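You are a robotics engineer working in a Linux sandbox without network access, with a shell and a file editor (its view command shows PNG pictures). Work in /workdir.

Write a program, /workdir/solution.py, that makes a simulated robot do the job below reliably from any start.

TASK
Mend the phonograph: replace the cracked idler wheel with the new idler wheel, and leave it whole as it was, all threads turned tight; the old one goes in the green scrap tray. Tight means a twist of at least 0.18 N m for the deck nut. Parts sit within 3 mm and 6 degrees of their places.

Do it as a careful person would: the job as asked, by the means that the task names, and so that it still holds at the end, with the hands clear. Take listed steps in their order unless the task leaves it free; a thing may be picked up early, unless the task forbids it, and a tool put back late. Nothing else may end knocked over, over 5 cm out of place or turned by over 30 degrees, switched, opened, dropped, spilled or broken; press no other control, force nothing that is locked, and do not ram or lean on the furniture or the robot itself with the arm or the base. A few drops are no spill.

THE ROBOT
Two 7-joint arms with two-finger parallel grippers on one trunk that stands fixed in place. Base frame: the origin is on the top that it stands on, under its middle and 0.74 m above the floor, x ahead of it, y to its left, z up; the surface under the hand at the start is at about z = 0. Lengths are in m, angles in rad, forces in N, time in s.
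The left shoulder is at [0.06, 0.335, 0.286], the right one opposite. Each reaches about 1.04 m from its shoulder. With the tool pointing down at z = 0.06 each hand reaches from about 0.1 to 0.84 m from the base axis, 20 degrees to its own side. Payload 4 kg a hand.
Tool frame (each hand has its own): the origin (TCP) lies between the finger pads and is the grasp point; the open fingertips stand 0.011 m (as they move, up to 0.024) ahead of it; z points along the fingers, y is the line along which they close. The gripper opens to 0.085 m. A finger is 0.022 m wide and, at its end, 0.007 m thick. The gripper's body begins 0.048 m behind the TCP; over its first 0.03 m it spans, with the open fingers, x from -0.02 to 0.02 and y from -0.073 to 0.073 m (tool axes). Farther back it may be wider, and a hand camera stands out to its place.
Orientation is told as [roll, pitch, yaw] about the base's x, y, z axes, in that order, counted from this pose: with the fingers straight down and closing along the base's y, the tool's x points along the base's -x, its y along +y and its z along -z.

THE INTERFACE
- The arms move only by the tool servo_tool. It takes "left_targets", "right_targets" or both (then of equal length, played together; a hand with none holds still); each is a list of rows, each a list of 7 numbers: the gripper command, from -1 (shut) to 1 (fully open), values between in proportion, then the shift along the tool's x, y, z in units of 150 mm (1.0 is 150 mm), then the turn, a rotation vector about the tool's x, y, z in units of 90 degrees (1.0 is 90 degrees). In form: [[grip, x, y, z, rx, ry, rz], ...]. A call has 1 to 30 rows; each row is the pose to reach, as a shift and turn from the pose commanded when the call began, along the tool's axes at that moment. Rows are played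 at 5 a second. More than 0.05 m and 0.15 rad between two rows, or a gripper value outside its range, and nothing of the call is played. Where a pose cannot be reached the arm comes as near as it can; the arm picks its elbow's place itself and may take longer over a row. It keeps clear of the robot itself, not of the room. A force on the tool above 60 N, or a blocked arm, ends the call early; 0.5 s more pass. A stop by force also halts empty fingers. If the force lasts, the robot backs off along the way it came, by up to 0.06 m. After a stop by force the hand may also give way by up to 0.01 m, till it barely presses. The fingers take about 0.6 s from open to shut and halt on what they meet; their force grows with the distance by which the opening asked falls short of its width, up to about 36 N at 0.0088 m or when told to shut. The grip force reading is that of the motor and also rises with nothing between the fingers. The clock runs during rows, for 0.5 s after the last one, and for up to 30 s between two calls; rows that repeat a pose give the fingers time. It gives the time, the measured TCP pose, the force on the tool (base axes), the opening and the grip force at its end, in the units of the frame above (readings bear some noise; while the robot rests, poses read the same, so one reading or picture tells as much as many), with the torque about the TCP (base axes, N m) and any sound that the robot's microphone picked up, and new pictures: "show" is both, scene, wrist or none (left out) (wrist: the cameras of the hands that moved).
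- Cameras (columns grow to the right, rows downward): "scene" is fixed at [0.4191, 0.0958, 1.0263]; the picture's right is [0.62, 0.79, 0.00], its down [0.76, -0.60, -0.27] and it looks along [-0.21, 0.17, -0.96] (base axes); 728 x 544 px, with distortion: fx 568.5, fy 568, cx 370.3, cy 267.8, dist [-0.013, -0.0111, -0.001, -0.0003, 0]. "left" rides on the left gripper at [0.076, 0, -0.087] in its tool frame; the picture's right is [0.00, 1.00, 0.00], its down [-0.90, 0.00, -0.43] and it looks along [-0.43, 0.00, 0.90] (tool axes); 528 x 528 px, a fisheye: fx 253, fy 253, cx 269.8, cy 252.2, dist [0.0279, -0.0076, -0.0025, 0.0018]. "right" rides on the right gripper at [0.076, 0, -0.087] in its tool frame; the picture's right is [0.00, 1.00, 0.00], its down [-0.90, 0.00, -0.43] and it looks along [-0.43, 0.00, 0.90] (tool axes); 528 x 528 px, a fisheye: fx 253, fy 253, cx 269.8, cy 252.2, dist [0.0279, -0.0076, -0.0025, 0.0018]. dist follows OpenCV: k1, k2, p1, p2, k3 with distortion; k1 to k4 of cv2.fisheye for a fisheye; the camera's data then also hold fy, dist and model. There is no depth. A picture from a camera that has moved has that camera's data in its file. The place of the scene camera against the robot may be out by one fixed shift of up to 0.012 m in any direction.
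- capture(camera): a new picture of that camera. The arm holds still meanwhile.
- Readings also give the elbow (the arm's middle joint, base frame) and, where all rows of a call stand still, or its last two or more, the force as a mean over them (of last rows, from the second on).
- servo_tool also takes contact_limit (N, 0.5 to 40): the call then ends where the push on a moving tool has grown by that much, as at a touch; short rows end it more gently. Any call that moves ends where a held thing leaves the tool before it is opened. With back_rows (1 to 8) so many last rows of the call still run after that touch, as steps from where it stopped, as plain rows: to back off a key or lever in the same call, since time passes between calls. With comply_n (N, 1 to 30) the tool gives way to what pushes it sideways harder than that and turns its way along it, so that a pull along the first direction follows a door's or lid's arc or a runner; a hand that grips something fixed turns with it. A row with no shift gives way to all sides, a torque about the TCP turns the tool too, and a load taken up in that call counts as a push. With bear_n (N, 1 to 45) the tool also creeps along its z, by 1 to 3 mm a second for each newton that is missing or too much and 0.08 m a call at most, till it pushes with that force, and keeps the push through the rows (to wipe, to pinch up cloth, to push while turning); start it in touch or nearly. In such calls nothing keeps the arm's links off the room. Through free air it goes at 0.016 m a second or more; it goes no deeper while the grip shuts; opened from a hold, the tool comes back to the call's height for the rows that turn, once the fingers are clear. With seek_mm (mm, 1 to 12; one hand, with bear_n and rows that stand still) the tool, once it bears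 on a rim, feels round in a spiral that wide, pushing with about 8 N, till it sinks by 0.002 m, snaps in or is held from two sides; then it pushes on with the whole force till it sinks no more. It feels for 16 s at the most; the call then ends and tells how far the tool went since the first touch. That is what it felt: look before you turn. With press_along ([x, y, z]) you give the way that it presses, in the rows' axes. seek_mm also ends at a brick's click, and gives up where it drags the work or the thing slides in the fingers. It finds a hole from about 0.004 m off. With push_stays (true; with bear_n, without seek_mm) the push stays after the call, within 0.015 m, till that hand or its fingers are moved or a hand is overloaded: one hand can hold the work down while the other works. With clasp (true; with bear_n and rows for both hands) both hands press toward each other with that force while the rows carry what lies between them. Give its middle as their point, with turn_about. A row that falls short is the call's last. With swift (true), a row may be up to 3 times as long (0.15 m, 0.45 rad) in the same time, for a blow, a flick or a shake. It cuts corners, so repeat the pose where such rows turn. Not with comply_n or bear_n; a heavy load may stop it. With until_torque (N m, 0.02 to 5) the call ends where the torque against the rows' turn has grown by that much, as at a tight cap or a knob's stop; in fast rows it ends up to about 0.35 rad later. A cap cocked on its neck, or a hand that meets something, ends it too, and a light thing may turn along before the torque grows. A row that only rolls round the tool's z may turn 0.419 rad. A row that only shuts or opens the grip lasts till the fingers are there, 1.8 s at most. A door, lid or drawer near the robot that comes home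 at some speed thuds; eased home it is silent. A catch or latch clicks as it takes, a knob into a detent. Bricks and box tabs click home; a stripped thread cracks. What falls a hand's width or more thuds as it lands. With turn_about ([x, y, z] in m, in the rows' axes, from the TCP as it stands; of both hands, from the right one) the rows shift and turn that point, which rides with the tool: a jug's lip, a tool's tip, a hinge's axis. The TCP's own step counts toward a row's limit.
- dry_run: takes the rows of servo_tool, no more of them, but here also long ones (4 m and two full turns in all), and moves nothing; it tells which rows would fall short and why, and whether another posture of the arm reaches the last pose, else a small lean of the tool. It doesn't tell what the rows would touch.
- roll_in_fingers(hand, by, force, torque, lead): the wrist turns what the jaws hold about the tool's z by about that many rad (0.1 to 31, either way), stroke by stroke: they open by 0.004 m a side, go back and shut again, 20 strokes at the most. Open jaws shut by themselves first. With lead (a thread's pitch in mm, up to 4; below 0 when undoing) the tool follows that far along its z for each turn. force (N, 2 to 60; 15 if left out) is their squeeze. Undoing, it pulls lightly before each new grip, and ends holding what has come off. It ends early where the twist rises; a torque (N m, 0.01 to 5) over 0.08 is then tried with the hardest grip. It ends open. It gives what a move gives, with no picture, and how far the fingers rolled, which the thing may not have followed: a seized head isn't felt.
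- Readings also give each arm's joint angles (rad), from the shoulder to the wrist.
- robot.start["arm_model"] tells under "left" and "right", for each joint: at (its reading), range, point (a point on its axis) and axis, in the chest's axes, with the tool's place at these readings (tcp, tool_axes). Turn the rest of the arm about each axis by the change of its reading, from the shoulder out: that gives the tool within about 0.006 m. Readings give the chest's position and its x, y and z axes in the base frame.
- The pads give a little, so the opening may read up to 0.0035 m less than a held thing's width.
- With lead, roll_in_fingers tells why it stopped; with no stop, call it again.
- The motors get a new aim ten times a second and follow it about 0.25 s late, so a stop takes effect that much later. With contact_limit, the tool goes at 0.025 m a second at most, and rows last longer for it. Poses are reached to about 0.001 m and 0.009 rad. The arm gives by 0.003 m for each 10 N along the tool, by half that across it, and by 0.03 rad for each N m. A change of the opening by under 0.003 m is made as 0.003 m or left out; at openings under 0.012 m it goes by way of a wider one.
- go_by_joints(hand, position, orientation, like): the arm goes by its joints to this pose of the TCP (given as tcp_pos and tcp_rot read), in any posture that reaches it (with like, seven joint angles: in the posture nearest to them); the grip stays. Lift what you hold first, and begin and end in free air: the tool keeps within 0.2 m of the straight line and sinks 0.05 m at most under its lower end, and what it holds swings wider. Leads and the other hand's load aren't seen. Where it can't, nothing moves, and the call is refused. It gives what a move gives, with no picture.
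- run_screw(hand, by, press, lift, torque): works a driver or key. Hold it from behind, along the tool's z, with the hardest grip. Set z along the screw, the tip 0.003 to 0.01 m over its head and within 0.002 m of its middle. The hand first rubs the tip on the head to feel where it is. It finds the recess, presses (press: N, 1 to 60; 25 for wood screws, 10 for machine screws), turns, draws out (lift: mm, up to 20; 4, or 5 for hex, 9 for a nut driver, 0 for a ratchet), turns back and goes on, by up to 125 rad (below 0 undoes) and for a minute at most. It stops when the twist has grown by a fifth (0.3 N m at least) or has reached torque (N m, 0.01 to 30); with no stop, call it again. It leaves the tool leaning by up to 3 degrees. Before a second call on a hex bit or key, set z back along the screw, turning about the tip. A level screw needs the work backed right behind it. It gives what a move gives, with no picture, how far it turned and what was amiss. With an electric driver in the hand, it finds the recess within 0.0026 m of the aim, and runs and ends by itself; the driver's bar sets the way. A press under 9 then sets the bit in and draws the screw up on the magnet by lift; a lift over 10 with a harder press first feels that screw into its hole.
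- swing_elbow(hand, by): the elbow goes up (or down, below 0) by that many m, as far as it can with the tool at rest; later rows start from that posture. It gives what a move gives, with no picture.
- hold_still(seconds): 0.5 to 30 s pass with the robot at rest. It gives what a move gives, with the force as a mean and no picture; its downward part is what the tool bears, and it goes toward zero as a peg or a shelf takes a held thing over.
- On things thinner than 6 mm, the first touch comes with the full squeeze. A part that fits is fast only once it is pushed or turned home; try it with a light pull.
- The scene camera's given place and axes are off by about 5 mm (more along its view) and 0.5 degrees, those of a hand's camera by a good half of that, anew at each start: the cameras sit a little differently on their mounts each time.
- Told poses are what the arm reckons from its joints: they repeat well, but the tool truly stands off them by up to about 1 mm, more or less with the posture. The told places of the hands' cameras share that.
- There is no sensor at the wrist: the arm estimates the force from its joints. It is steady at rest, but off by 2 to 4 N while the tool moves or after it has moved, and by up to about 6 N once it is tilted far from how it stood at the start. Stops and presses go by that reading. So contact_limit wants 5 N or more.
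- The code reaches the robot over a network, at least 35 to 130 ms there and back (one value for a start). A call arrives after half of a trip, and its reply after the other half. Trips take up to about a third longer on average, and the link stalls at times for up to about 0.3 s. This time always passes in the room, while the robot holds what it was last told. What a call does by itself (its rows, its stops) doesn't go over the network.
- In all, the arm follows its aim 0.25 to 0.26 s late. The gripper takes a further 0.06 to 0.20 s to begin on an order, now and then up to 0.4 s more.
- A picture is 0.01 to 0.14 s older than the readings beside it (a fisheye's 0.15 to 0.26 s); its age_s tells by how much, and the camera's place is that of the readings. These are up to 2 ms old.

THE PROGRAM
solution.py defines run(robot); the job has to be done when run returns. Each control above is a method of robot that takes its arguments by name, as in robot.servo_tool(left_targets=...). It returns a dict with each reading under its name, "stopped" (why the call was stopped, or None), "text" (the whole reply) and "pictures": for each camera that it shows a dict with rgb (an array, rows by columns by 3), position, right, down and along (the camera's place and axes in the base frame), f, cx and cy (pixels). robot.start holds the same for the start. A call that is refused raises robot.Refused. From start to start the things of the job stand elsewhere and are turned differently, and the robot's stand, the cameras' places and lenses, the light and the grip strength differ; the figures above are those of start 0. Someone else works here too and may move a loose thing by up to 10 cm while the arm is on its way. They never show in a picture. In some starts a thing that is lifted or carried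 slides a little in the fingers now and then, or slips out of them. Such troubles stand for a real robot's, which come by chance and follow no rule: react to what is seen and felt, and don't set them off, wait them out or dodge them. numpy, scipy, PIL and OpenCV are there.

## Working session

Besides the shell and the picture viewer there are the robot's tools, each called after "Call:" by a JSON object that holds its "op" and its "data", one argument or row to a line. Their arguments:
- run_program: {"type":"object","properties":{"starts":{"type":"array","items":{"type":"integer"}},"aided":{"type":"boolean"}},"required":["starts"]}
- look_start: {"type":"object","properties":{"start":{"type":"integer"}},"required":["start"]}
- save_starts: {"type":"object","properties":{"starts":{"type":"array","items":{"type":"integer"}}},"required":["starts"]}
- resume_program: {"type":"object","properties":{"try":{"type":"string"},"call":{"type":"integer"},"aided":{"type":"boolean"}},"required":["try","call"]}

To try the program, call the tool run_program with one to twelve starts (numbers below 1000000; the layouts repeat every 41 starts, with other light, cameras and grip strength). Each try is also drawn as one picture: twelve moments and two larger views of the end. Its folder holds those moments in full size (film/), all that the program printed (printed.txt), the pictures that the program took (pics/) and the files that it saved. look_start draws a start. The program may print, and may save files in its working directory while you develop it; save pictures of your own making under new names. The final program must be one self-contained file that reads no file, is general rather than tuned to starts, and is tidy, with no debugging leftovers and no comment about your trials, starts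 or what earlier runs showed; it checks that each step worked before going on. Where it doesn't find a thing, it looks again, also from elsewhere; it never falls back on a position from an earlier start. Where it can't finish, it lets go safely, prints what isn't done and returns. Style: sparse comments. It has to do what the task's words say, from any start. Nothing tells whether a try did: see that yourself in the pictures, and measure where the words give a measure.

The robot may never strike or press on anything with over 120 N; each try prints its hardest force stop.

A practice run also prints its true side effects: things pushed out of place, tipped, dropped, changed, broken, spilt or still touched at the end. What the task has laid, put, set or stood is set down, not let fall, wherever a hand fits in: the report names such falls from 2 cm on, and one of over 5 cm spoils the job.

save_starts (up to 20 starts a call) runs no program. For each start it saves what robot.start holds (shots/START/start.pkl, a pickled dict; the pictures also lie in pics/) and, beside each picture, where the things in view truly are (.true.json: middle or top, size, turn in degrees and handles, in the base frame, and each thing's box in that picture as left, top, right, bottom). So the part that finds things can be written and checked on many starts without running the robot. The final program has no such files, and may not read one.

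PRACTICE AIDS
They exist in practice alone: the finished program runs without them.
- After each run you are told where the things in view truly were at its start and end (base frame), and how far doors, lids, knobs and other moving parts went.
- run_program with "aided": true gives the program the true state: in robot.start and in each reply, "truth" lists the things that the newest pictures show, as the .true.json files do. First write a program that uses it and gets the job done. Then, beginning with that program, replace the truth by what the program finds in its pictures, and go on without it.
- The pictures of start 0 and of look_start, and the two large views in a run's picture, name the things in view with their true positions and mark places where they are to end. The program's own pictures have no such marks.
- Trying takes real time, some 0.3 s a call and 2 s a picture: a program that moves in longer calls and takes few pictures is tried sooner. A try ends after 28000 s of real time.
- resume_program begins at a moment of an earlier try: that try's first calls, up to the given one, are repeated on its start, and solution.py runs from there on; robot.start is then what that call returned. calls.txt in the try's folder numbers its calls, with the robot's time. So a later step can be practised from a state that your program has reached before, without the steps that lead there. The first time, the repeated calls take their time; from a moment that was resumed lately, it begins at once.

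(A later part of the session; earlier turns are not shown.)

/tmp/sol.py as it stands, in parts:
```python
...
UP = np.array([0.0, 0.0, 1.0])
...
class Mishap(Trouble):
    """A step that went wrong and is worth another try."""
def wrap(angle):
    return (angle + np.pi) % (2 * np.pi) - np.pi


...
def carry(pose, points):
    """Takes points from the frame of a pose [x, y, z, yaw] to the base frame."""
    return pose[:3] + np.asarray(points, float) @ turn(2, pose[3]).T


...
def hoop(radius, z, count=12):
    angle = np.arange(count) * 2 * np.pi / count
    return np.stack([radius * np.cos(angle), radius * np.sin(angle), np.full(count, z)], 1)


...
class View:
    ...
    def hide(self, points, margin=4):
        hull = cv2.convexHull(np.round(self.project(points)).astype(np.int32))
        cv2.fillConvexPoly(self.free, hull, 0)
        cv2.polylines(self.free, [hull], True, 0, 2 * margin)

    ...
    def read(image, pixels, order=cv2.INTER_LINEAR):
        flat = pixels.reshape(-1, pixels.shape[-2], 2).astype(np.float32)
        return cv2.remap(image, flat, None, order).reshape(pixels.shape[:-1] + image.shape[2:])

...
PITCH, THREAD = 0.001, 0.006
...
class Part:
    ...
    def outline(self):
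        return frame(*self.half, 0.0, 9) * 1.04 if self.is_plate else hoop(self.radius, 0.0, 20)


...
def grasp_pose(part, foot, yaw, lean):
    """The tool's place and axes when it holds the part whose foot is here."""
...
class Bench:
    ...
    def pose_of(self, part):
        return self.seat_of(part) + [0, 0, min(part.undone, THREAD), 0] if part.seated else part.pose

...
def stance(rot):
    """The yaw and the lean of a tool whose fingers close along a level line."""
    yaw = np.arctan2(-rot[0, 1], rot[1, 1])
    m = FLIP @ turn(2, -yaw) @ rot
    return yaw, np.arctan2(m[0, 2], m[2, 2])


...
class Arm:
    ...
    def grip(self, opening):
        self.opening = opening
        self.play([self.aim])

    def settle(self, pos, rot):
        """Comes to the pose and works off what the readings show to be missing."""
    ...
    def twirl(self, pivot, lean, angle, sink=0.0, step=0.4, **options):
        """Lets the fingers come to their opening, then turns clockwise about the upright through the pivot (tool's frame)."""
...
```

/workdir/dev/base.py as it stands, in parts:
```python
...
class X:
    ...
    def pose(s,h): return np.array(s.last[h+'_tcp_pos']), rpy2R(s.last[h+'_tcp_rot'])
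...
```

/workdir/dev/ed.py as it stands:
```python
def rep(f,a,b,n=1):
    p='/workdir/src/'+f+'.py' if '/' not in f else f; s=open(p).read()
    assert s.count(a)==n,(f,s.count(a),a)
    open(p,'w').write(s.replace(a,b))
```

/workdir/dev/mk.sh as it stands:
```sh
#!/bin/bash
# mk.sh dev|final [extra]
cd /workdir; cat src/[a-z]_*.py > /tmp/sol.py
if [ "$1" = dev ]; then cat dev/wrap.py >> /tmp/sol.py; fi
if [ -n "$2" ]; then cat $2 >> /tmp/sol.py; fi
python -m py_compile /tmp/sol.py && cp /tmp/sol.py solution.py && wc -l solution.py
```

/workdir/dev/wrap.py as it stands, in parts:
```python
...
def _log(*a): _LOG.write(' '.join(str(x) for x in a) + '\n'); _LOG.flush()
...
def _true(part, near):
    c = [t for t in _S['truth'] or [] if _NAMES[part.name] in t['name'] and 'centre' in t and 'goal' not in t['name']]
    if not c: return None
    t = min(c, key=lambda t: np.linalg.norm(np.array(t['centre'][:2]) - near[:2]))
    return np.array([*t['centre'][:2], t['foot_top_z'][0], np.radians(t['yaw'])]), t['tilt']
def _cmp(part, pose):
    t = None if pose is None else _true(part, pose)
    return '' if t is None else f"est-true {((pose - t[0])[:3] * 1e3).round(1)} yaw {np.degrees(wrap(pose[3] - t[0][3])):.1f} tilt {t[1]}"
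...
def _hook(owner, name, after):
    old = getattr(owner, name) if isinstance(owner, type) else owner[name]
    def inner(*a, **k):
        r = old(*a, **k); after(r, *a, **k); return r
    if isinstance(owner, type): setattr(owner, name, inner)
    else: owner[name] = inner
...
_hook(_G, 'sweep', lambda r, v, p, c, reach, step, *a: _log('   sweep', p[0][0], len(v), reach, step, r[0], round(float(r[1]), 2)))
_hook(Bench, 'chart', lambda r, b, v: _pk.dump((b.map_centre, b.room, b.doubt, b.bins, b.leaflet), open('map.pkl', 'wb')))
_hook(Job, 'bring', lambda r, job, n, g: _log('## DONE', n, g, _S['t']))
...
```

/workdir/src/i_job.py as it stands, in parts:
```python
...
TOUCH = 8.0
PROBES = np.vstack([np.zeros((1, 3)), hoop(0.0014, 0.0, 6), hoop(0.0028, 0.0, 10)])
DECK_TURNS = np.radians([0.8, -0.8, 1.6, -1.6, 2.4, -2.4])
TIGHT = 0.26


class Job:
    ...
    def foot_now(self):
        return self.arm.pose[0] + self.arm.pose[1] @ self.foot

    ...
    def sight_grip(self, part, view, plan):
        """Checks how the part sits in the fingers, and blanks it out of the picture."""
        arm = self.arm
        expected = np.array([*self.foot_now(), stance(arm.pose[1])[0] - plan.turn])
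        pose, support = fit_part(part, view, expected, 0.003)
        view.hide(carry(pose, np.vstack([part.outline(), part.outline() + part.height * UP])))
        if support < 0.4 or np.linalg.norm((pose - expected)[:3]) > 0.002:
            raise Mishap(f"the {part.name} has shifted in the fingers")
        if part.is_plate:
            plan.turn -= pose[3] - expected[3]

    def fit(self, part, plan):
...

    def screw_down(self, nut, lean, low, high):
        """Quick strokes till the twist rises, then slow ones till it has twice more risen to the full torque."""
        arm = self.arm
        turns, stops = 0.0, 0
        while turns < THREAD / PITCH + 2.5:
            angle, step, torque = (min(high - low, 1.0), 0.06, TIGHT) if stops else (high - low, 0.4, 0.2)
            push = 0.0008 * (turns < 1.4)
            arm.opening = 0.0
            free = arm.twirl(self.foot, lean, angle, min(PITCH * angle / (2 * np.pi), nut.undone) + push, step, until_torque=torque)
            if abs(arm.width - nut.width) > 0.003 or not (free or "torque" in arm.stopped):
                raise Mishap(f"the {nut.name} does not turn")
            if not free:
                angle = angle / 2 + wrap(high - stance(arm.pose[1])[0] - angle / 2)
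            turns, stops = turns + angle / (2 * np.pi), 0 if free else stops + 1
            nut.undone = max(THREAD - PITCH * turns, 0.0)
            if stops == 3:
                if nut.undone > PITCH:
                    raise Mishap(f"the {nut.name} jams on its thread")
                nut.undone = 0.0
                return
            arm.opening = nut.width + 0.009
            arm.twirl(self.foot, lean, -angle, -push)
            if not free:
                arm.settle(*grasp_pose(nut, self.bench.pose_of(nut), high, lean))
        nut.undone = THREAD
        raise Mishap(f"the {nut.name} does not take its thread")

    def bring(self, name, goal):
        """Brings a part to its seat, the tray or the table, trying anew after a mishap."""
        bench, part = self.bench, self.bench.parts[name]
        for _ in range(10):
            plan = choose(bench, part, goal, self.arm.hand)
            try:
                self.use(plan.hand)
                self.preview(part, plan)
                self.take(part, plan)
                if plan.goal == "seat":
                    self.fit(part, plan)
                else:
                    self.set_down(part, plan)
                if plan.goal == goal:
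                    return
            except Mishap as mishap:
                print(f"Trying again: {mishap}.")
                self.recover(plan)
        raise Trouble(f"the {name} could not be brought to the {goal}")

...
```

```bash
cd /workdir && python - <<'EOF'
exec(open('/workdir/dev/ed.py').read())
s=open('src/i_job.py').read()
a=s.index('    def screw_down'); b=s.index('    def bring')
s=s[:a]+'''    def screw_down(self, nut, lean, low, high):
        """Runs the nut down in quick strokes, and tries to tighten it whenever the twist rises."""
        arm = self.arm
        turns, thread_turns = 0.0, THREAD / PITCH
        while turns < thread_turns + 2.5:
            angle, push = high - low, 0.0008 * (turns < 1.4)
            arm.opening = 0.0
            free = arm.twirl(self.foot, lean, angle, min(PITCH * angle / (2 * np.pi), nut.undone) + push,
                             until_torque=0.25 if turns > thread_turns - 1.4 else 0.45)
            if abs(arm.width - nut.width) > 0.003 or not (free or "torque" in arm.stopped):
                raise Mishap(f"the {nut.name} does not turn")
            if not free:
                angle = angle / 2 + wrap(high - stance(arm.pose[1])[0] - angle / 2)
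            turns += angle / (2 * np.pi)
            nut.undone = max(THREAD - PITCH * turns, 0.0)
            arm.opening = nut.width + 0.009
            arm.twirl(self.foot, lean, -angle, -push)
            if not free or turns > thread_turns + 0.4:
                arm.settle(*grasp_pose(nut, self.bench.pose_of(nut), high, lean))
                tight, angle = self.tighten(lean, min(high - low, 0.9))
                if tight and nut.undone > 1.2 * PITCH:
                    raise Mishap(f"the {nut.name} jams on its thread")
                if tight:
                    nut.undone = 0.0
                    return
                turns += angle / (2 * np.pi)
                arm.opening = nut.width + 0.009
                arm.twirl(self.foot, lean, -angle)
        nut.undone = THREAD
        raise Mishap(f"the {nut.name} does not take its thread")

    def tighten(self, lean, most):
        """Turns in small steps till the shut fingers ride up the nut's corners, which takes about 0.4 N m."""
        arm = self.arm
        arm.grip(0.0)
        narrowest, angle = arm.width, 0.0
        while angle < most and arm.width < narrowest + 0.00065:
            arm.twirl(self.foot, lean, 0.07)
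            narrowest, angle = min(narrowest, arm.width), angle + 0.07
        return arm.width >= narrowest + 0.00065, angle

'''+s[b:]
open('src/i_job.py','w').write(s)
rep('i_job',"TIGHT = 0.26\n","")
rep('i_job','''        view.hide(carry(pose, np.vstack([part.outline(), part.outline() + part.height * UP])))
        if support < 0.4 or np.linalg.norm((pose - expected)[:3]) > 0.002:
            raise Mishap(f"the {part.name} has shifted in the fingers")
        if part.is_plate:
            plan.turn -= pose[3] - expected[3]
''','''        view.hide(carry(expected, np.vstack([part.outline(), part.outline() + part.height * UP])))
        if support < 0.5:
            return
        if np.linalg.norm((pose - expected)[:3]) > 0.003:
            raise Mishap(f"the {part.name} has shifted in the fingers")
        if part.is_plate:
            plan.turn -= pose[3] - expected[3]
''')
rep('i_job',"PROBES = np.vstack([np.zeros((1, 3)), hoop(0.0014, 0.0, 6), hoop(0.0028, 0.0, 10)])","PROBES = np.vstack([np.zeros((1, 3)), hoop(0.0012, 0.0, 6), hoop(0.0024, 0.0, 11)])")
w=open('dev/wrap.py').read()
w=w.replace("_hook(Bench, 'chart'","""def _grip_log(r, job, part, view, plan):
    ex = np.array([*job.foot_now(), 0]); _log('   held', _cmp(part, ex), 'toolx', job.arm.pose[1][:2, 0])
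_hook(Job, 'sight_grip', _grip_log)
def _seat_log(r, job, part, seat, plan):
    t = _true(job.bench.parts['deck plate' if part.seat[2] > 0.056 else 'new wheel'], seat)
    _log('   on pin', part.name, 'foot-seat', ((job.foot_now() - seat[:3]) * 1e3).round(1), 'case-true', '' if t is None or part.seat[2] < 0.056 else ((job.bench.case - t[0])[:2] * 1e3).round(1))
_hook(Job, 'thread_on', _seat_log)
_hook(Bench, 'chart'""")
open('dev/wrap.py','w').write(w)
EOF
dev/mk.sh dev
```

```text
1564 solution.py
```

Call:
{"op": "run_program", "data": {
  "starts": [1,4,9,10,16,21,23,26,29,34,38,3],
  "aided": true
}}

```text
start 1: the program ran to its end; ended at 983 s after 528 calls; force stops 0; side effects: none; picture: runs/018_start1/film.png
truly, at the start (base frame, m): phonograph case middle [0.36, -0.219, 0.053], turned 151.0 degrees; new idler wheel middle [0.171, -0.37, 0.009], turned -131.0 degrees; deck plate middle [0.379, -0.236, 0.064], turned 151.0 degrees; turntable platter middle [0.379, -0.236, 0.079], turned 151.0 degrees; singles adaptor ring middle [0.379, -0.236, 0.086], turned 151.0 degrees; deck nut middle [0.417, -0.346, 0.067], turned 151.0 degrees; deck nut middle [0.342, -0.126, 0.067], turned 151.0 degrees; spindle cap middle [0.379, -0.236, 0.104], turned 151.0 degrees; green scrap tray top [0.078, -0.105, 0.004], turned -46.0 degrees; parts bin middle [0.396, -0.863, 0.063], turned 135.0 degrees
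truly, at the end (base frame, m): phonograph case middle [0.36, -0.22, 0.053], turned 150.0 degrees; new idler wheel middle [0.333, -0.21, 0.034], turned 110.0 degrees; deck plate middle [0.379, -0.238, 0.064], turned 150.0 degrees; turntable platter middle [0.379, -0.237, 0.079], turned 150.0 degrees; singles adaptor ring middle [0.379, -0.238, 0.086], turned 150.0 degrees; deck nut middle [0.416, -0.347, 0.067], turned -38.0 degrees; deck nut middle [0.342, -0.127, 0.067], turned -61.0 degrees; spindle cap middle [0.379, -0.237, 0.104], turned 150.0 degrees; cracked idler wheel middle [0.082, -0.105, 0.013], turned 104.0 degrees; green scrap tray top [0.078, -0.105, 0.004], turned -46.0 degrees
[488] Trying again: the adaptor ring does not go onto its pin.
end 983.2 s 528 calls, cpu 21

start 4: the program ran to its end; ended at 1018 s after 462 calls; force stops 0; side effects: none; picture: runs/018_start4/film.png
truly, at the start (base frame, m): phonograph case middle [0.478, -0.055, 0.053], turned 170.0 degrees; new idler wheel middle [0.634, 0.128, 0.009], turned 150.0 degrees; deck plate middle [0.502, -0.064, 0.064], turned 170.0 degrees; turntable platter middle [0.502, -0.064, 0.079], turned 170.0 degrees; singles adaptor ring middle [0.502, -0.064, 0.086], turned 170.0 degrees; deck nut middle [0.574, -0.155, 0.067], turned 170.0 degrees; deck nut middle [0.43, 0.027, 0.067], turned 170.0 degrees; spindle cap middle [0.502, -0.064, 0.104], turned 170.0 degrees; green scrap tray top [0.359, 0.164, 0.004], turned -160.0 degrees; leaflet middle [0.522, -0.302, 0.133], turned 178.0 degrees; scrap tray middle [0.359, 0.164, 0.011], turned 20.0 degrees
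truly, at the end (base frame, m): phonograph case middle [0.477, -0.055, 0.053], turned 170.0 degrees; deck plate middle [0.502, -0.064, 0.064], turned 170.0 degrees; turntable platter middle [0.502, -0.064, 0.079], turned 162.0 degrees; singles adaptor ring middle [0.502, -0.064, 0.086], turned 170.0 degrees; deck nut middle [0.574, -0.155, 0.067], turned -8.0 degrees; deck nut middle [0.429, 0.026, 0.066], turned -24.0 degrees; spindle cap middle [0.501, -0.064, 0.104], turned 170.0 degrees; cracked idler wheel middle [0.362, 0.163, 0.013], turned -135.0 degrees; green scrap tray top [0.359, 0.165, 0.004], turned -161.0 degrees; leaflet middle [0.522, -0.302, 0.133], turned 178.0 degrees
[60] Trying again: the adaptor ring does not stand on the table.
end 1018.4 s 462 calls, cpu 21

start 9: the program ran to its end; ended at 962 s after 502 calls; force stops 0; side effects: none; picture: runs/018_start9/film.png
truly, at the start (base frame, m): phonograph case middle [0.303, 0.02, 0.053], turned 179.0 degrees; new idler wheel middle [0.35, 0.331, 0.009], turned -33.0 degrees; deck plate middle [0.327, 0.015, 0.064], turned 179.0 degrees; turntable platter middle [0.327, 0.015, 0.079], turned 179.0 degrees; singles adaptor ring middle [0.327, 0.015, 0.086], turned 179.0 degrees; deck nut middle [0.413, -0.064, 0.067], turned 179.0 degrees; deck nut middle [0.242, 0.094, 0.067], turned 179.0 degrees; spindle cap middle [0.327, 0.015, 0.104], turned 179.0 degrees; green scrap tray top [0.089, 0.152, 0.004], turned -10.0 degrees; leaflet middle [0.432, -0.237, 0.133], turned 170.0 degrees
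truly, at the end (base frame, m): phonograph case middle [0.302, 0.019, 0.053], turned 179.0 degrees; deck plate middle [0.328, 0.015, 0.064], turned 179.0 degrees; turntable platter middle [0.327, 0.014, 0.079], turned 178.0 degrees; singles adaptor ring middle [0.327, 0.015, 0.086], turned 179.0 degrees; deck nut middle [0.413, -0.065, 0.066], turned -6.0 degrees; deck nut middle [0.241, 0.092, 0.066], turned -33.0 degrees; spindle cap middle [0.327, 0.014, 0.104], turned 179.0 degrees; cracked idler wheel middle [0.09, 0.154, 0.013], turned -130.0 degrees; green scrap tray top [0.089, 0.152, 0.004], turned -10.0 degrees; leaflet middle [0.432, -0.237, 0.133], turned 170.0 degrees
end 962.0 s 502 calls, cpu 22

start 10: the program ran to its end; ended at 996 s after 493 calls; force stops 0; side effects: none; picture: runs/018_start10/film.png
truly, at the start (base frame, m): phonograph case middle [0.276, 0.026, 0.053], turned -27.0 degrees; new idler wheel middle [0.129, -0.25, 0.009], turned -35.0 degrees; deck plate middle [0.256, 0.042, 0.064], turned -27.0 degrees; turntable platter middle [0.256, 0.042, 0.079], turned -27.0 degrees; singles adaptor ring middle [0.256, 0.042, 0.086], turned -27.0 degrees; deck nut middle [0.213, 0.15, 0.067], turned -27.0 degrees; deck nut middle [0.298, -0.066, 0.067], turned -27.0 degrees; spindle cap middle [0.256, 0.042, 0.104], turned -27.0 degrees; green scrap tray top [0.539, 0.051, 0.004], turned -171.0 degrees; leaflet middle [0.352, 0.373, 0.133], turned 4.0 degrees; scrap tray middle [0.539, 0.051, 0.011], turned 9.0 degrees
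truly, at the end (base frame, m): phonograph case middle [0.275, 0.025, 0.053], turned -27.0 degrees; new idler wheel middle [0.302, 0.017, 0.034], turned -92.0 degrees; deck plate middle [0.256, 0.042, 0.064], turned -27.0 degrees; turntable platter middle [0.255, 0.041, 0.079], turned -19.0 degrees; singles adaptor ring middle [0.255, 0.042, 0.086], turned -13.0 degrees; idler keeper cap middle [0.302, 0.017, 0.049], turned -29.0 degrees; deck nut middle [0.212, 0.149, 0.067], turned 131.0 degrees; deck nut middle [0.298, -0.067, 0.066], turned 129.0 degrees; spindle cap middle [0.255, 0.041, 0.104], turned -25.0 degrees; cracked idler wheel middle [0.538, 0.052, 0.013], turned 8.0 degrees; green scrap tray top [0.54, 0.051, 0.004], turned -171.0 degrees
[261] Trying again: the front nut had to be sought.
[267] Trying again: the front nut had to be sought.
end 995.6 s 493 calls, cpu 23

start 16: the program ran to its end; ended at 938 s after 456 calls; force stops 0; side effects: none; picture: runs/018_start16/film.png
truly, at the start (base frame, m): phonograph case middle [0.348, -0.273, 0.053], turned -65.0 degrees; new idler wheel middle [0.323, -0.008, 0.009], turned 166.0 degrees; deck plate middle [0.342, -0.248, 0.064], turned -65.0 degrees; turntable platter middle [0.342, -0.248, 0.079], turned -65.0 degrees; singles adaptor ring middle [0.342, -0.248, 0.086], turned -65.0 degrees; deck nut middle [0.375, -0.137, 0.067], turned -65.0 degrees; deck nut middle [0.308, -0.36, 0.067], turned -65.0 degrees; spindle cap middle [0.342, -0.248, 0.104], turned -65.0 degrees; green scrap tray top [0.283, -0.54, 0.004], turned 62.0 degrees; scrap tray middle [0.283, -0.54, 0.011], turned -118.0 degrees; leaflet middle [0.675, -0.404, 0.133], turned -93.0 degrees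; parts bin middle [0.58, 0.24, 0.063], turned -90.0 degrees
truly, at the end (base frame, m): phonograph case middle [0.346, -0.274, 0.053], turned -65.0 degrees; new idler wheel middle [0.363, -0.297, 0.034], turned 70.0 degrees; deck plate middle [0.34, -0.25, 0.064], turned -66.0 degrees; turntable platter middle [0.433, -0.639, 0.017], turned -107.0 degrees; singles adaptor ring middle [0.447, -0.024, 0.008], turned -37.0 degrees; deck nut middle [0.373, -0.138, 0.066], turned 56.0 degrees; deck nut middle [0.307, -0.361, 0.066], turned -13.0 degrees; spindle cap middle [0.492, -0.127, 0.008], turned -50.0 degrees; cracked idler wheel middle [0.285, -0.542, 0.013], turned -87.0 degrees; green scrap tray top [0.283, -0.54, 0.004], turned 62.0 degrees
[399] Trying again: the right hand finds no way.
[405] Trying again: the right hand finds no way.
[411] Trying again: the right hand finds no way.
[417] Trying again: the right hand finds no way.
[423] Trying again: the right hand finds no way.
[429] Trying again: the right hand finds no way.
[435] Trying again: the right hand finds no way.
[441] Trying again: the right hand finds no way.
[447] Trying again: the right hand finds no way.
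[453] Trying again: the right hand finds no way.
[455] Stopped: the platter could not be brought to the seat. Not done: platter to the seat, adaptor ring to the seat, spindle cap to the seat
end 938.3 s 456 calls, cpu 23

start 21: the program ran to its end; ended at 239 s after 156 calls; force stops 0; side effects: none; picture: runs/018_start21/film.png
truly, at the start (base frame, m): phonograph case middle [0.283, -0.278, 0.053], turned 88.0 degrees; new idler wheel middle [0.003, -0.439, 0.009], turned 169.0 degrees; deck plate middle [0.277, -0.302, 0.064], turned 88.0 degrees; turntable platter middle [0.277, -0.302, 0.079], turned 88.0 degrees; singles adaptor ring middle [0.277, -0.302, 0.086], turned 88.0 degrees; deck nut middle [0.197, -0.386, 0.067], turned 88.0 degrees; deck nut middle [0.357, -0.218, 0.067], turned 88.0 degrees; spindle cap middle [0.277, -0.302, 0.104], turned 88.0 degrees; green scrap tray top [0.055, -0.175, 0.004], turned -122.0 degrees
truly, at the end (base frame, m): phonograph case middle [0.283, -0.277, 0.053], turned 88.0 degrees; new idler wheel middle [0.003, -0.439, 0.009], turned 169.0 degrees; deck plate middle [0.277, -0.302, 0.064], turned 88.0 degrees; turntable platter middle [0.277, -0.302, 0.079], turned 88.0 degrees; singles adaptor ring middle [0.277, -0.302, 0.086], turned 88.0 degrees; deck nut middle [0.197, -0.386, 0.067], turned 88.0 degrees; deck nut middle [0.357, -0.218, 0.067], turned 88.0 degrees; spindle cap middle [0.277, -0.302, 0.104], turned 85.0 degrees; green scrap tray top [0.055, -0.175, 0.004], turned -122.0 degrees
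[43] Trying again: the spindle cap does not come off.
[56] Trying again: the spindle cap does not come off.
[69] Trying again: the spindle cap does not come off.
[79] Trying again: the spindle cap does not come off.
[92] Trying again: the spindle cap does not come off.
[105] Trying again: the spindle cap does not come off.
[118] Trying again: the spindle cap does not come off.
[131] Trying again: the spindle cap does not come off.
[142] Trying again: the spindle cap does not come off.
[153] Trying again: the spindle cap does not come off.
[155] Stopped: the spindle cap could not be brought to the table. Not done: spindle cap to the table, adaptor ring to the table, platter to the table, rear nut to the table, front nut to the table, deck plate to the table, keeper cap to the table, old wheel to the tray, new wheel to the seat, keeper cap to the seat, deck plate to the seat, front nut to the seat, rear nut to the seat, platter to the seat, adaptor ring to the seat, spindle cap to the seat
end 239.0 s 156 calls, cpu 13

start 23: the program ran to its end; ended at 972 s after 470 calls; force stops 0; side effects: none; picture: runs/018_start23/film.png
truly, at the start (base frame, m): phonograph case middle [0.435, -0.069, 0.053], turned -172.0 degrees; new idler wheel middle [0.672, 0.037, 0.009], turned -110.0 degrees; deck plate middle [0.461, -0.071, 0.064], turned -172.0 degrees; turntable platter middle [0.461, -0.071, 0.079], turned -172.0 degrees; singles adaptor ring middle [0.461, -0.071, 0.086], turned -172.0 degrees; deck nut middle [0.557, -0.135, 0.067], turned -172.0 degrees; deck nut middle [0.364, -0.006, 0.067], turned -172.0 degrees; spindle cap middle [0.461, -0.071, 0.104], turned -172.0 degrees; green scrap tray top [0.377, 0.18, 0.004], turned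 109.0 degrees; leaflet middle [0.388, -0.349, 0.133], turned 177.0 degrees; scrap tray middle [0.377, 0.18, 0.011], turned -71.0 degrees
truly, at the end (base frame, m): phonograph case middle [0.435, -0.069, 0.053], turned -172.0 degrees; new idler wheel middle [0.407, -0.078, 0.034], turned -102.0 degrees; deck plate middle [0.461, -0.07, 0.064], turned -172.0 degrees; turntable platter middle [0.46, -0.07, 0.079], turned 180.0 degrees; singles adaptor ring middle [0.46, -0.071, 0.086], turned -172.0 degrees; idler keeper cap middle [0.408, -0.078, 0.049], turned -173.0 degrees; deck nut middle [0.557, -0.135, 0.067], turned -40.0 degrees; deck nut middle [0.364, -0.006, 0.067], turned -37.0 degrees; spindle cap middle [0.46, -0.071, 0.104], turned -176.0 degrees; cracked idler wheel middle [0.375, 0.182, 0.013], turned -137.0 degrees; green scrap tray top [0.377, 0.18, 0.004], turned 109.0 degrees; leaflet middle [0.388, -0.349, 0.133], turned 177.0 degrees
[202] Trying again: the fingers missed the new wheel.
[206] Trying again: the new wheel is not where it was.
[409] Trying again: the platter is no longer in the hand.
end 971.5 s 470 calls, cpu 22

start 26: the program ran to its end; ended at 907 s after 459 calls; force stops 0; side effects: none; picture: runs/018_start26/film.png
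truly, at the start (base frame, m): phonograph case middle [0.213, -0.039, 0.053], turned -4.0 degrees; new idler wheel middle [0.014, -0.154, 0.009], turned 127.0 degrees; deck plate middle [0.189, -0.032, 0.064], turned -4.0 degrees; turntable platter middle [0.189, -0.032, 0.079], turned -4.0 degrees; singles adaptor ring middle [0.189, -0.032, 0.086], turned -4.0 degrees; deck nut middle [0.108, 0.052, 0.067], turned -4.0 degrees; deck nut middle [0.27, -0.115, 0.067], turned -4.0 degrees; spindle cap middle [0.189, -0.032, 0.104], turned -4.0 degrees; green scrap tray top [0.489, -0.022, 0.004], turned -174.0 degrees; leaflet middle [0.345, 0.205, 0.133], turned 3.0 degrees; scrap tray middle [0.489, -0.022, 0.011], turned 6.0 degrees; parts bin middle [0.75, 0.23, 0.063], turned 0.0 degrees
truly, at the end (base frame, m): phonograph case middle [0.215, -0.035, 0.053], turned -6.0 degrees; deck plate middle [0.191, -0.028, 0.064], turned -6.0 degrees; turntable platter middle [0.191, -0.028, 0.079], turned -13.0 degrees; singles adaptor ring middle [0.191, -0.028, 0.086], turned -5.0 degrees; deck nut middle [0.112, 0.057, 0.067], turned 116.0 degrees; deck nut middle [0.27, -0.113, 0.066], turned 140.0 degrees; spindle cap middle [0.191, -0.028, 0.104], turned -6.0 degrees; cracked idler wheel middle [0.49, -0.019, 0.013], turned -22.0 degrees; green scrap tray top [0.489, -0.022, 0.004], turned -174.0 degrees; leaflet middle [0.345, 0.205, 0.133], turned 3.0 degrees
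end 907.2 s 459 calls, cpu 20

start 29: the program ran to its end; ended at 599 s after 299 calls; force stops 0; side effects: none; picture: runs/018_start29/film.png
truly, at the start (base frame, m): phonograph case middle [0.293, 0.302, 0.053], turned -96.0 degrees; new idler wheel middle [0.194, 0.559, 0.009], turned -80.0 degrees; deck plate middle [0.301, 0.326, 0.064], turned -96.0 degrees; turntable platter middle [0.301, 0.326, 0.079], turned -96.0 degrees; singles adaptor ring middle [0.301, 0.326, 0.086], turned -96.0 degrees; deck nut middle [0.387, 0.404, 0.067], turned -96.0 degrees; deck nut middle [0.215, 0.248, 0.067], turned -96.0 degrees; spindle cap middle [0.301, 0.326, 0.104], turned -96.0 degrees; green scrap tray top [0.181, 0.04, 0.004], turned 124.0 degrees; leaflet middle [0.563, 0.138, 0.133], turned -99.0 degrees; parts bin middle [0.58, 0.74, 0.063], turned -90.0 degrees; scrap tray middle [0.181, 0.04, 0.011], turned -56.0 degrees
truly, at the end (base frame, m): phonograph case middle [0.284, 0.278, 0.053], turned -97.0 degrees; new idler wheel middle [0.194, 0.559, 0.009], turned -80.0 degrees; deck plate middle [0.394, 0.627, 0.009], turned -49.0 degrees; turntable platter middle [0.121, 0.717, 0.017], turned -17.0 degrees; singles adaptor ring middle [0.331, 0.071, 0.008], turned -134.0 degrees; idler keeper cap middle [0.286, 0.25, 0.049], turned -87.0 degrees; deck nut middle [0.317, -0.035, 0.008], turned -77.0 degrees; deck nut middle [0.361, -0.123, 0.008], turned 102.0 degrees; spindle cap middle [0.496, 0.461, 0.008], turned -74.0 degrees; cracked idler wheel middle [0.286, 0.25, 0.034], turned -97.0 degrees; green scrap tray top [0.181, 0.04, 0.004], turned 124.0 degrees
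[191] Trying again: the keeper cap does not come off.
[204] Trying again: the keeper cap does not come off.
[216] Trying again: the keeper cap does not come off.
[229] Trying again: the keeper cap does not come off.
[242] Trying again: the keeper cap does not come off.
[252] Trying again: the keeper cap does not come off.
[264] Trying again: the keeper cap does not come off.
[275] Trying again: the keeper cap does not come off.
[285] Trying again: the keeper cap does not come off.
[296] Trying again: the keeper cap does not come off.
[298] Stopped: the keeper cap could not be brought to the table. Not done: keeper cap to the table, old wheel to the tray, new wheel to the seat, keeper cap to the seat, deck plate to the seat, front nut to the seat, rear nut to the seat, platter to the seat, adaptor ring to the seat, spindle cap to the seat
end 599.2 s 299 calls, cpu 17

start 34: the program ran to its end; ended at 246 s after 152 calls; force stops 0; side effects: none; picture: runs/018_start34/film.png
truly, at the start (base frame, m): phonograph case middle [0.269, 0.296, 0.053], turned -107.0 degrees; new idler wheel middle [0.019, 0.499, 0.009], turned 179.0 degrees; deck plate middle [0.281, 0.319, 0.064], turned -107.0 degrees; turntable platter middle [0.281, 0.319, 0.079], turned -107.0 degrees; singles adaptor ring middle [0.281, 0.319, 0.086], turned -107.0 degrees; deck nut middle [0.38, 0.38, 0.067], turned -107.0 degrees; deck nut middle [0.182, 0.258, 0.067], turned -107.0 degrees; spindle cap middle [0.281, 0.319, 0.104], turned -107.0 degrees; green scrap tray top [0.049, 0.206, 0.004], turned 89.0 degrees; leaflet middle [0.544, 0.27, 0.133], turned -94.0 degrees; parts bin middle [0.48, -0.2, 0.063], turned -90.0 degrees
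truly, at the end (base frame, m): phonograph case middle [0.269, 0.296, 0.053], turned -107.0 degrees; new idler wheel middle [0.019, 0.499, 0.009], turned 179.0 degrees; deck plate middle [0.281, 0.319, 0.064], turned -107.0 degrees; turntable platter middle [0.281, 0.319, 0.079], turned -107.0 degrees; singles adaptor ring middle [0.281, 0.319, 0.086], turned -107.0 degrees; deck nut middle [0.38, 0.38, 0.067], turned -107.0 degrees; deck nut middle [0.182, 0.258, 0.067], turned -107.0 degrees; spindle cap middle [0.281, 0.319, 0.104], turned -104.0 degrees; green scrap tray top [0.049, 0.206, 0.004], turned 89.0 degrees; parts bin middle [0.48, -0.2, 0.063], turned -90.0 degrees
[41] Trying again: the spindle cap does not come off.
[51] Trying again: the spindle cap does not come off.
[64] Trying again: the spindle cap does not come off.
[77] Trying again: the spindle cap does not come off.
[89] Trying again: the spindle cap does not come off.
[102] Trying again: the spindle cap does not come off.
[115] Trying again: the spindle cap does not come off.
[126] Trying again: the spindle cap does not come off.
[139] Trying again: the spindle cap does not come off.
[149] Trying again: the spindle cap does not come off.
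[151] Stopped: the spindle cap could not be brought to the table. Not done: spindle cap to the table, adaptor ring to the table, platter to the table, rear nut to the table, front nut to the table, deck plate to the table, keeper cap to the table, old wheel to the tray, new wheel to the seat, keeper cap to the seat, deck plate to the seat, front nut to the seat, rear nut to the seat, platter to the seat, adaptor ring to the seat, spindle cap to the seat
end 246.0 s 152 calls, cpu 14

start 38: the program ran to its end; ended at 1168 s after 706 calls; force stops 0; side effects: none; picture: runs/018_start38/film.png
truly, at the start (base frame, m): phonograph case middle [0.213, -0.11, 0.053], turned 10.0 degrees; new idler wheel middle [-0.006, -0.164, 0.009], turned 141.0 degrees; deck plate middle [0.188, -0.11, 0.064], turned 10.0 degrees; turntable platter middle [0.188, -0.11, 0.079], turned 10.0 degrees; singles adaptor ring middle [0.188, -0.11, 0.086], turned 10.0 degrees; deck nut middle [0.088, -0.05, 0.067], turned 10.0 degrees; deck nut middle [0.288, -0.17, 0.067], turned 10.0 degrees; spindle cap middle [0.188, -0.11, 0.104], turned 10.0 degrees; green scrap tray top [0.478, -0.175, 0.004], turned -148.0 degrees; scrap tray middle [0.478, -0.175, 0.011], turned 32.0 degrees
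truly, at the end (base frame, m): phonograph case middle [0.212, -0.108, 0.053], turned 10.0 degrees; deck plate middle [0.187, -0.106, 0.064], turned 10.0 degrees; turntable platter middle [0.187, -0.107, 0.079], turned 8.0 degrees; singles adaptor ring middle [0.187, -0.106, 0.086], turned 10.0 degrees; deck nut middle [0.088, -0.046, 0.067], turned 130.0 degrees; deck nut middle [0.285, -0.168, 0.067], turned 170.0 degrees; spindle cap middle [0.186, -0.107, 0.104], turned 5.0 degrees; cracked idler wheel middle [0.477, -0.176, 0.013], turned 2.0 degrees; green scrap tray top [0.479, -0.175, 0.004], turned -148.0 degrees; leaflet middle [0.398, 0.335, 0.133], turned -12.0 degrees
[627] Trying again: the adaptor ring does not go onto its pin.
[675] Trying again: the spindle cap does not snap home.
end 1168.2 s 706 calls, cpu 22

start 3: the program ran to its end; ended at 939 s after 451 calls; force stops 0; side effects: none; picture: runs/018_start3/film.png
truly, at the start (base frame, m): phonograph case middle [0.392, 0.161, 0.053], turned -170.0 degrees; new idler wheel middle [0.591, 0.03, 0.009], turned 20.0 degrees; deck plate middle [0.417, 0.161, 0.064], turned -170.0 degrees; turntable platter middle [0.417, 0.161, 0.079], turned -170.0 degrees; singles adaptor ring middle [0.417, 0.161, 0.086], turned -170.0 degrees; deck nut middle [0.516, 0.1, 0.067], turned -170.0 degrees; deck nut middle [0.318, 0.222, 0.067], turned -170.0 degrees; spindle cap middle [0.417, 0.161, 0.104], turned -170.0 degrees; green scrap tray top [0.132, 0.0, 0.004], turned -5.0 degrees; leaflet middle [0.523, -0.249, 0.133], turned 164.0 degrees; scrap tray middle [0.132, 0.0, 0.011], turned 175.0 degrees
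truly, at the end (base frame, m): phonograph case middle [0.392, 0.161, 0.053], turned -170.0 degrees; deck plate middle [0.417, 0.16, 0.064], turned -170.0 degrees; turntable platter middle [0.417, 0.16, 0.079], turned -170.0 degrees; singles adaptor ring middle [0.417, 0.159, 0.086], turned -169.0 degrees; deck nut middle [0.516, 0.099, 0.066], turned -4.0 degrees; deck nut middle [0.318, 0.222, 0.066], turned -42.0 degrees; spindle cap middle [0.417, 0.161, 0.104], turned -170.0 degrees; cracked idler wheel middle [0.132, 0.0, 0.013], turned 175.0 degrees; green scrap tray top [0.132, 0.0, 0.004], turned -5.0 degrees; leaflet middle [0.523, -0.249, 0.133], turned 164.0 degrees
end 939.4 s 451 calls, cpu 22
```

```bash
cd /workdir && cat > dev/fa.sh <<'EOF'
#!/bin/bash
# fa.sh run firstcall lastcall [width] : all lines between call numbers
awk -v a=$2 -v b=$3 '/^[0-9]+ /{n=$1} n>=a&&n<=b' runs/$1/log.txt | sed -E 's/ gf [0-9.]+ q3,7 [-0-9.]+ [-0-9.]+//; s/stopped in row ([0-9]+) \((left|right) hand\): the force on the tool changed.*/STOP\1/; s/; the commanded pose.*//; s/, /,/g' | cut -c1-${4:-170}
EOF
chmod +x dev/fa.sh; dev/fa.sh 018_start21 34 56 | grep -v settle; echo; dev/fa.sh 018_start34 32 42| grep -v settle; echo; dev/fa.sh 018_start29 181 204 | grep -v settle; echo; dev/fa.sh 018_start16 388 405 260
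```

```text
34 76.8 take/sight_part/look
   refine 1 moved [-0.  -0.1  0. ] -0.03 sup 0.9 
40 83.6 take/seize/shift l 5 [0.2772,-0.3017,0.1215] [0.005,0.002,1.796] F [3.2,-0.9,0.0] Tz 0.28 w 0.0428 
41 85.2 take/grip l 1 [0.2772,-0.3018,0.122] [0.005,0.002,1.796] F [4.3,1.6,0.5] Tz 0.28 w 0.0288 
42 88.6 take/lift/shift l 14 [0.2774,-0.3018,0.1221] [0.005,-0.002,1.796] F [5.8,-7.1,-15.3] Tz 0.34 w 0.0288 
43 90.0 take/lift l 4 [0.2774,-0.3018,0.1221] [0.004,0.0,1.798] F [4.1,1.6,0.0] Tz 0.34 w 0.0288 
!! Trying again: the spindle cap does not come off.
44 91.1 recover/grip l 1 [0.2771,-0.3021,0.1216] [0.002,0.0,1.798] F [0.9,0.0,1.4] Tz 0.19 w 0.041 
45 92.3 recover/shift l 3 [0.2768,-0.3022,0.1469] [0.002,0.002,1.798] F [0.2,0.9,0.1] Tz 0.07 w 0.0418 
## PLAN spindle cap table -> table left lean 0 turn 15 [ 0.13 -0.08  0.   -5.06]
46 93.9 take/go l 3 [0.2762,-0.3019,0.1742] [0.005,0.0,1.798] F [-0.1,0.2,-0.2] Tz -0.04 w 0.0418 
47 93.9 take/sight_part/look
   refine 1 moved [0.1 0.1 0. ] 0.01 sup 0.9 
53 100.7 take/seize/shift l 5 [0.2776,-0.3022,0.1216] [0.005,-0.001,1.796] F [-1.1,-0.6,0.7] Tz 0.14 w 0.041 
54 101.8 take/grip l 1 [0.2776,-0.3022,0.1216] [0.005,0.0,1.796] F [-1.2,-0.6,0.7] Tz 0.12 w 0.0288 
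55 105.2 take/lift/shift l 14 [0.2776,-0.3022,0.1217] [0.005,-0.005,1.797] F [1.2,-7.8,-14.8] Tz 0.15 w 0.0288 
56 106.5 take/lift l 4 [0.2776,-0.3022,0.1217] [0.003,-0.002,1.798] F [-1.5,-0.4,0.7] Tz 0.16 w 0.0288 
!! Trying again: the spindle cap does not come off.

32 75.4 take/go/raise_elbow r 0 [0.2994,0.2893,0.1598] [0.0,-0.002,-0.239] F [-0.3,-0.5,0.3] Tz -0.07 w 0.0852 
33 79.8 take/go r 19 [0.2822,0.3202,0.172] [-0.002,0.002,-2.126] F [-0.2,-0.5,0.8] Tz 0.33 w 0.0428 
34 79.8 take/sight_part/look
   refine 1 moved [0.1 0.1 0. ] -0.0 sup 0.94 
38 85.0 take/seize/shift r 5 [0.2809,0.3202,0.1214] [-0.002,0.0,-2.126] F [1.1,0.0,0.0] Tz 0.08 w 0.0428 
39 86.2 take/grip r 1 [0.2813,0.32,0.1217] [0.0,0.0,-2.126] F [1.9,-0.6,0.4] Tz 0.04 w 0.0288 
40 89.6 take/lift/shift r 14 [0.2813,0.32,0.1218] [0.0,-0.005,-2.128] F [4.3,2.8,-12.8] Tz -0.01 w 0.0288 
41 91.0 take/lift r 4 [0.2813,0.32,0.1218] [0.002,-0.002,-2.128] F [2.4,-3.1,-0.1] Tz 0.0 w 0.0288 
!! Trying again: the spindle cap does not come off.
42 92.5 recover/grip r 1 [0.2808,0.3211,0.1226] [0.002,0.0,-2.128] F [0.3,0.4,0.1] Tz 0.16 w 0.0413 

181 419.6 use/go l 20 [0.3615,0.2403,0.4705] [0.0,-0.002,-1.568] F [1.5,2.0,-0.4] Tz -0.09 w 0.0851 
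182 422.3 use/fold/jump l 0 [0.4497,0.3303,0.7602] [0.854,0.284,-1.81] F [2.5,0.9,0.7] Tz -0.24 w 0.0851 
183 424.9 use/unfold/jump r 0 [0.3592,-0.2399,0.4701] [0.0,0.0,1.567] F [1.7,-0.3,1.0] Tz 0.07 w 0.0851 
184 431.1 take/go r 28 [0.2933,0.2733,0.1201] [0.002,0.002,-1.939] F [-0.7,0.5,-0.4] Tz 0.04 w 0.03 
185 431.1 take/sight_part/look
   refine 1 moved [ 0.1 -0.4  0. ] 0.11 sup 0.92 
188 434.8 take/seize/shift r 3 [0.2944,0.2726,0.0701] [0.002,0.002,-1.939] F [-0.4,1.3,0.0] Tz 0.05 w 0.03 
189 435.8 take/grip r 1 [0.2947,0.2724,0.0701] [0.003,0.001,-1.941] F [0.2,0.9,0.3] Tz 0.05 w 0.0159 
190 439.2 take/lift/shift r 14 [0.294,0.2704,0.0703] [0.002,-0.007,-1.941] F [1.3,1.3,-17.1] Tz 0.08 w 0.0159 
191 440.5 take/lift r 4 [0.2939,0.2703,0.0703] [0.004,-0.005,-1.939] F [-0.6,-6.8,-0.1] Tz 0.1 w 0.0159 
!! Trying again: the keeper cap does not come off.
192 442.7 recover/grip r 1 [0.294,0.2705,0.0707] [0.004,-0.005,-1.939] F [0.6,0.1,0.0] Tz 0.07 w 0.0278 
193 443.8 recover/shift r 3 [0.2948,0.273,0.0959] [0.004,-0.005,-1.939] F [1.5,0.6,-2.2] Tz 0.11 w 0.0278 
## PLAN keeper cap table -> table right lean 0 turn 345 [ 0.11  0.16  0.   -7.94]
194 446.0 take/go r 6 [0.2938,0.2719,0.1203] [-0.002,0.0,-1.939] F [-0.3,0.4,-0.9] Tz 0.06 w 0.0303 
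195 446.0 take/sight_part/look
   refine 1 moved [-0.6 -2.1  0. ] -0.03 sup 0.94 
201 452.7 take/seize/shift r 3 [0.2945,0.27,0.07] [0.0,0.0,-1.939] F [0.1,-0.5,-1.3] Tz 0.1 w 0.0303 
202 453.7 take/grip r 1 [0.2941,0.2703,0.07] [-0.002,0.0,-1.939] F [0.6,-0.4,-0.9] Tz 0.1 w 0.0159 
203 457.1 take/lift/shift r 14 [0.2931,0.2681,0.0701] [-0.002,-0.007,-1.939] F [0.9,4.0,-19.5] Tz 0.12 w 0.0159 
204 458.4 take/lift r 4 [0.293,0.268,0.0702] [0.0,-0.007,-1.939] F [-1.1,-5.6,-2.1] Tz 0.12 w 0.0159 
!! Trying again: the keeper cap does not come off.

388 803.2 fit/screw_down/tighten/twirl r 2 [0.3735,-0.1397,0.085] [-0.007,0.0,-1.576] F [-3.8,-0.4,0.4] Tz 0.51 w 0.024 
389 804.2 fit/screw_down/tighten/twirl r 2 [0.3733,-0.1396,0.0849] [-0.004,-0.004,-1.644] F [-4.5,-0.4,0.0] Tz 0.34 w 0.024 
390 805.3 fit/screw_down/tighten/twirl r 2 [0.3733,-0.1396,0.0848] [-0.007,-0.003,-1.708] F [-5.7,-1.8,0.3] Tz 0.56 w 0.0244 
391 806.4 fit/screw_down/tighten/twirl r 2 [0.3732,-0.1394,0.0847] [-0.005,-0.009,-1.782] F [-4.5,-2.3,0.8] Tz 0.61 w 0.0244 
392 807.4 fit/screw_down/tighten/twirl r 2 [0.373,-0.1394,0.0846] [-0.004,-0.007,-1.845] F [-4.9,-1.9,1.3] Tz 0.56 w 0.0244 
393 808.4 fit/screw_down/tighten/twirl r 2 [0.3731,-0.139,0.0842] [-0.007,-0.008,-1.922] F [-4.7,-1.2,1.8] Tz 0.5 w 0.0253 
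394 810.0 fit/let_go/grip r 1 [0.3731,-0.139,0.0842] [-0.005,-0.009,-1.923] F [-0.6,-0.6,1.8] Tz -0.03 w 0.0387 
395 810.9 fit/let_go/shift r 2 [0.3753,-0.1387,0.109] [-0.002,-0.002,-1.939] F [0.2,-1.1,0.7] Tz -0.03 w 0.0387 
## DONE rear nut seat 810.9
## PLAN platter seat -> seat right lean 0 turn 255 [ 0.34 -0.25  0.06 -1.15]
396 814.4 preview/go r 12 [0.3436,-0.2507,0.1742] [-0.005,-0.011,-2.971] F [-0.6,-0.2,0.1] Tz 0.12 w 0.0851 
397 814.4 preview/look
   refine 1 moved [-0.3  0.1  0. ] 0.47 sup 0.68 
398 818.5 take/go r 17 [0.4403,-0.6385,0.0906] [0.003,-0.012,2.463] F [0.6,-1.1,0.5] Tz 0.15 w 0.0376 
399 820.3 take/go r 6 [0.44,-0.6386,0.0898] [0.003,-0.012,2.463] F [-0.6,1.0,0.4] Tz 0.14 w 0.0376 
!! Trying again: the right hand finds no way.
400 821.5 recover/grip r 1 [0.44,-0.6385,0.0898] [0.003,-0.012,2.463] F [-0.6,1.0,0.4] Tz 0.15 w 0.0495 
401 822.6 recover/shift r 3 [0.44,-0.6383,0.1158] [0.003,-0.011,2.463] F [-0.8,0.0,-0.1] Tz -0.09 w 0.0495 
## PLAN platter seat -> seat right lean 0 turn 255 [ 0.34 -0.25  0.06 -1.15]
402 826.9 preview/go r 16 [0.3431,-0.2504,0.1746] [-0.002,-0.009,-2.962] F [-0.6,-0.8,0.0] Tz -0.03 w 0.0851 
403 826.9 preview/look
   refine 1 moved [0.1 0.  0. ] -0.15 sup 0.67 
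404 831.0 take/go r 17 [0.4403,-0.6381,0.0902] [0.004,-0.01,2.465] F [-0.3,-0.5,1.6] Tz 0.04 w 0.0376 
405 832.8 take/go r 6 [0.4403,-0.6385,0.0896] [0.004,-0.01,2.465] F [-0.7,-0.6,-0.4] Tz 0.11 w 0.0376 
!! Trying again: the right hand finds no way.
```

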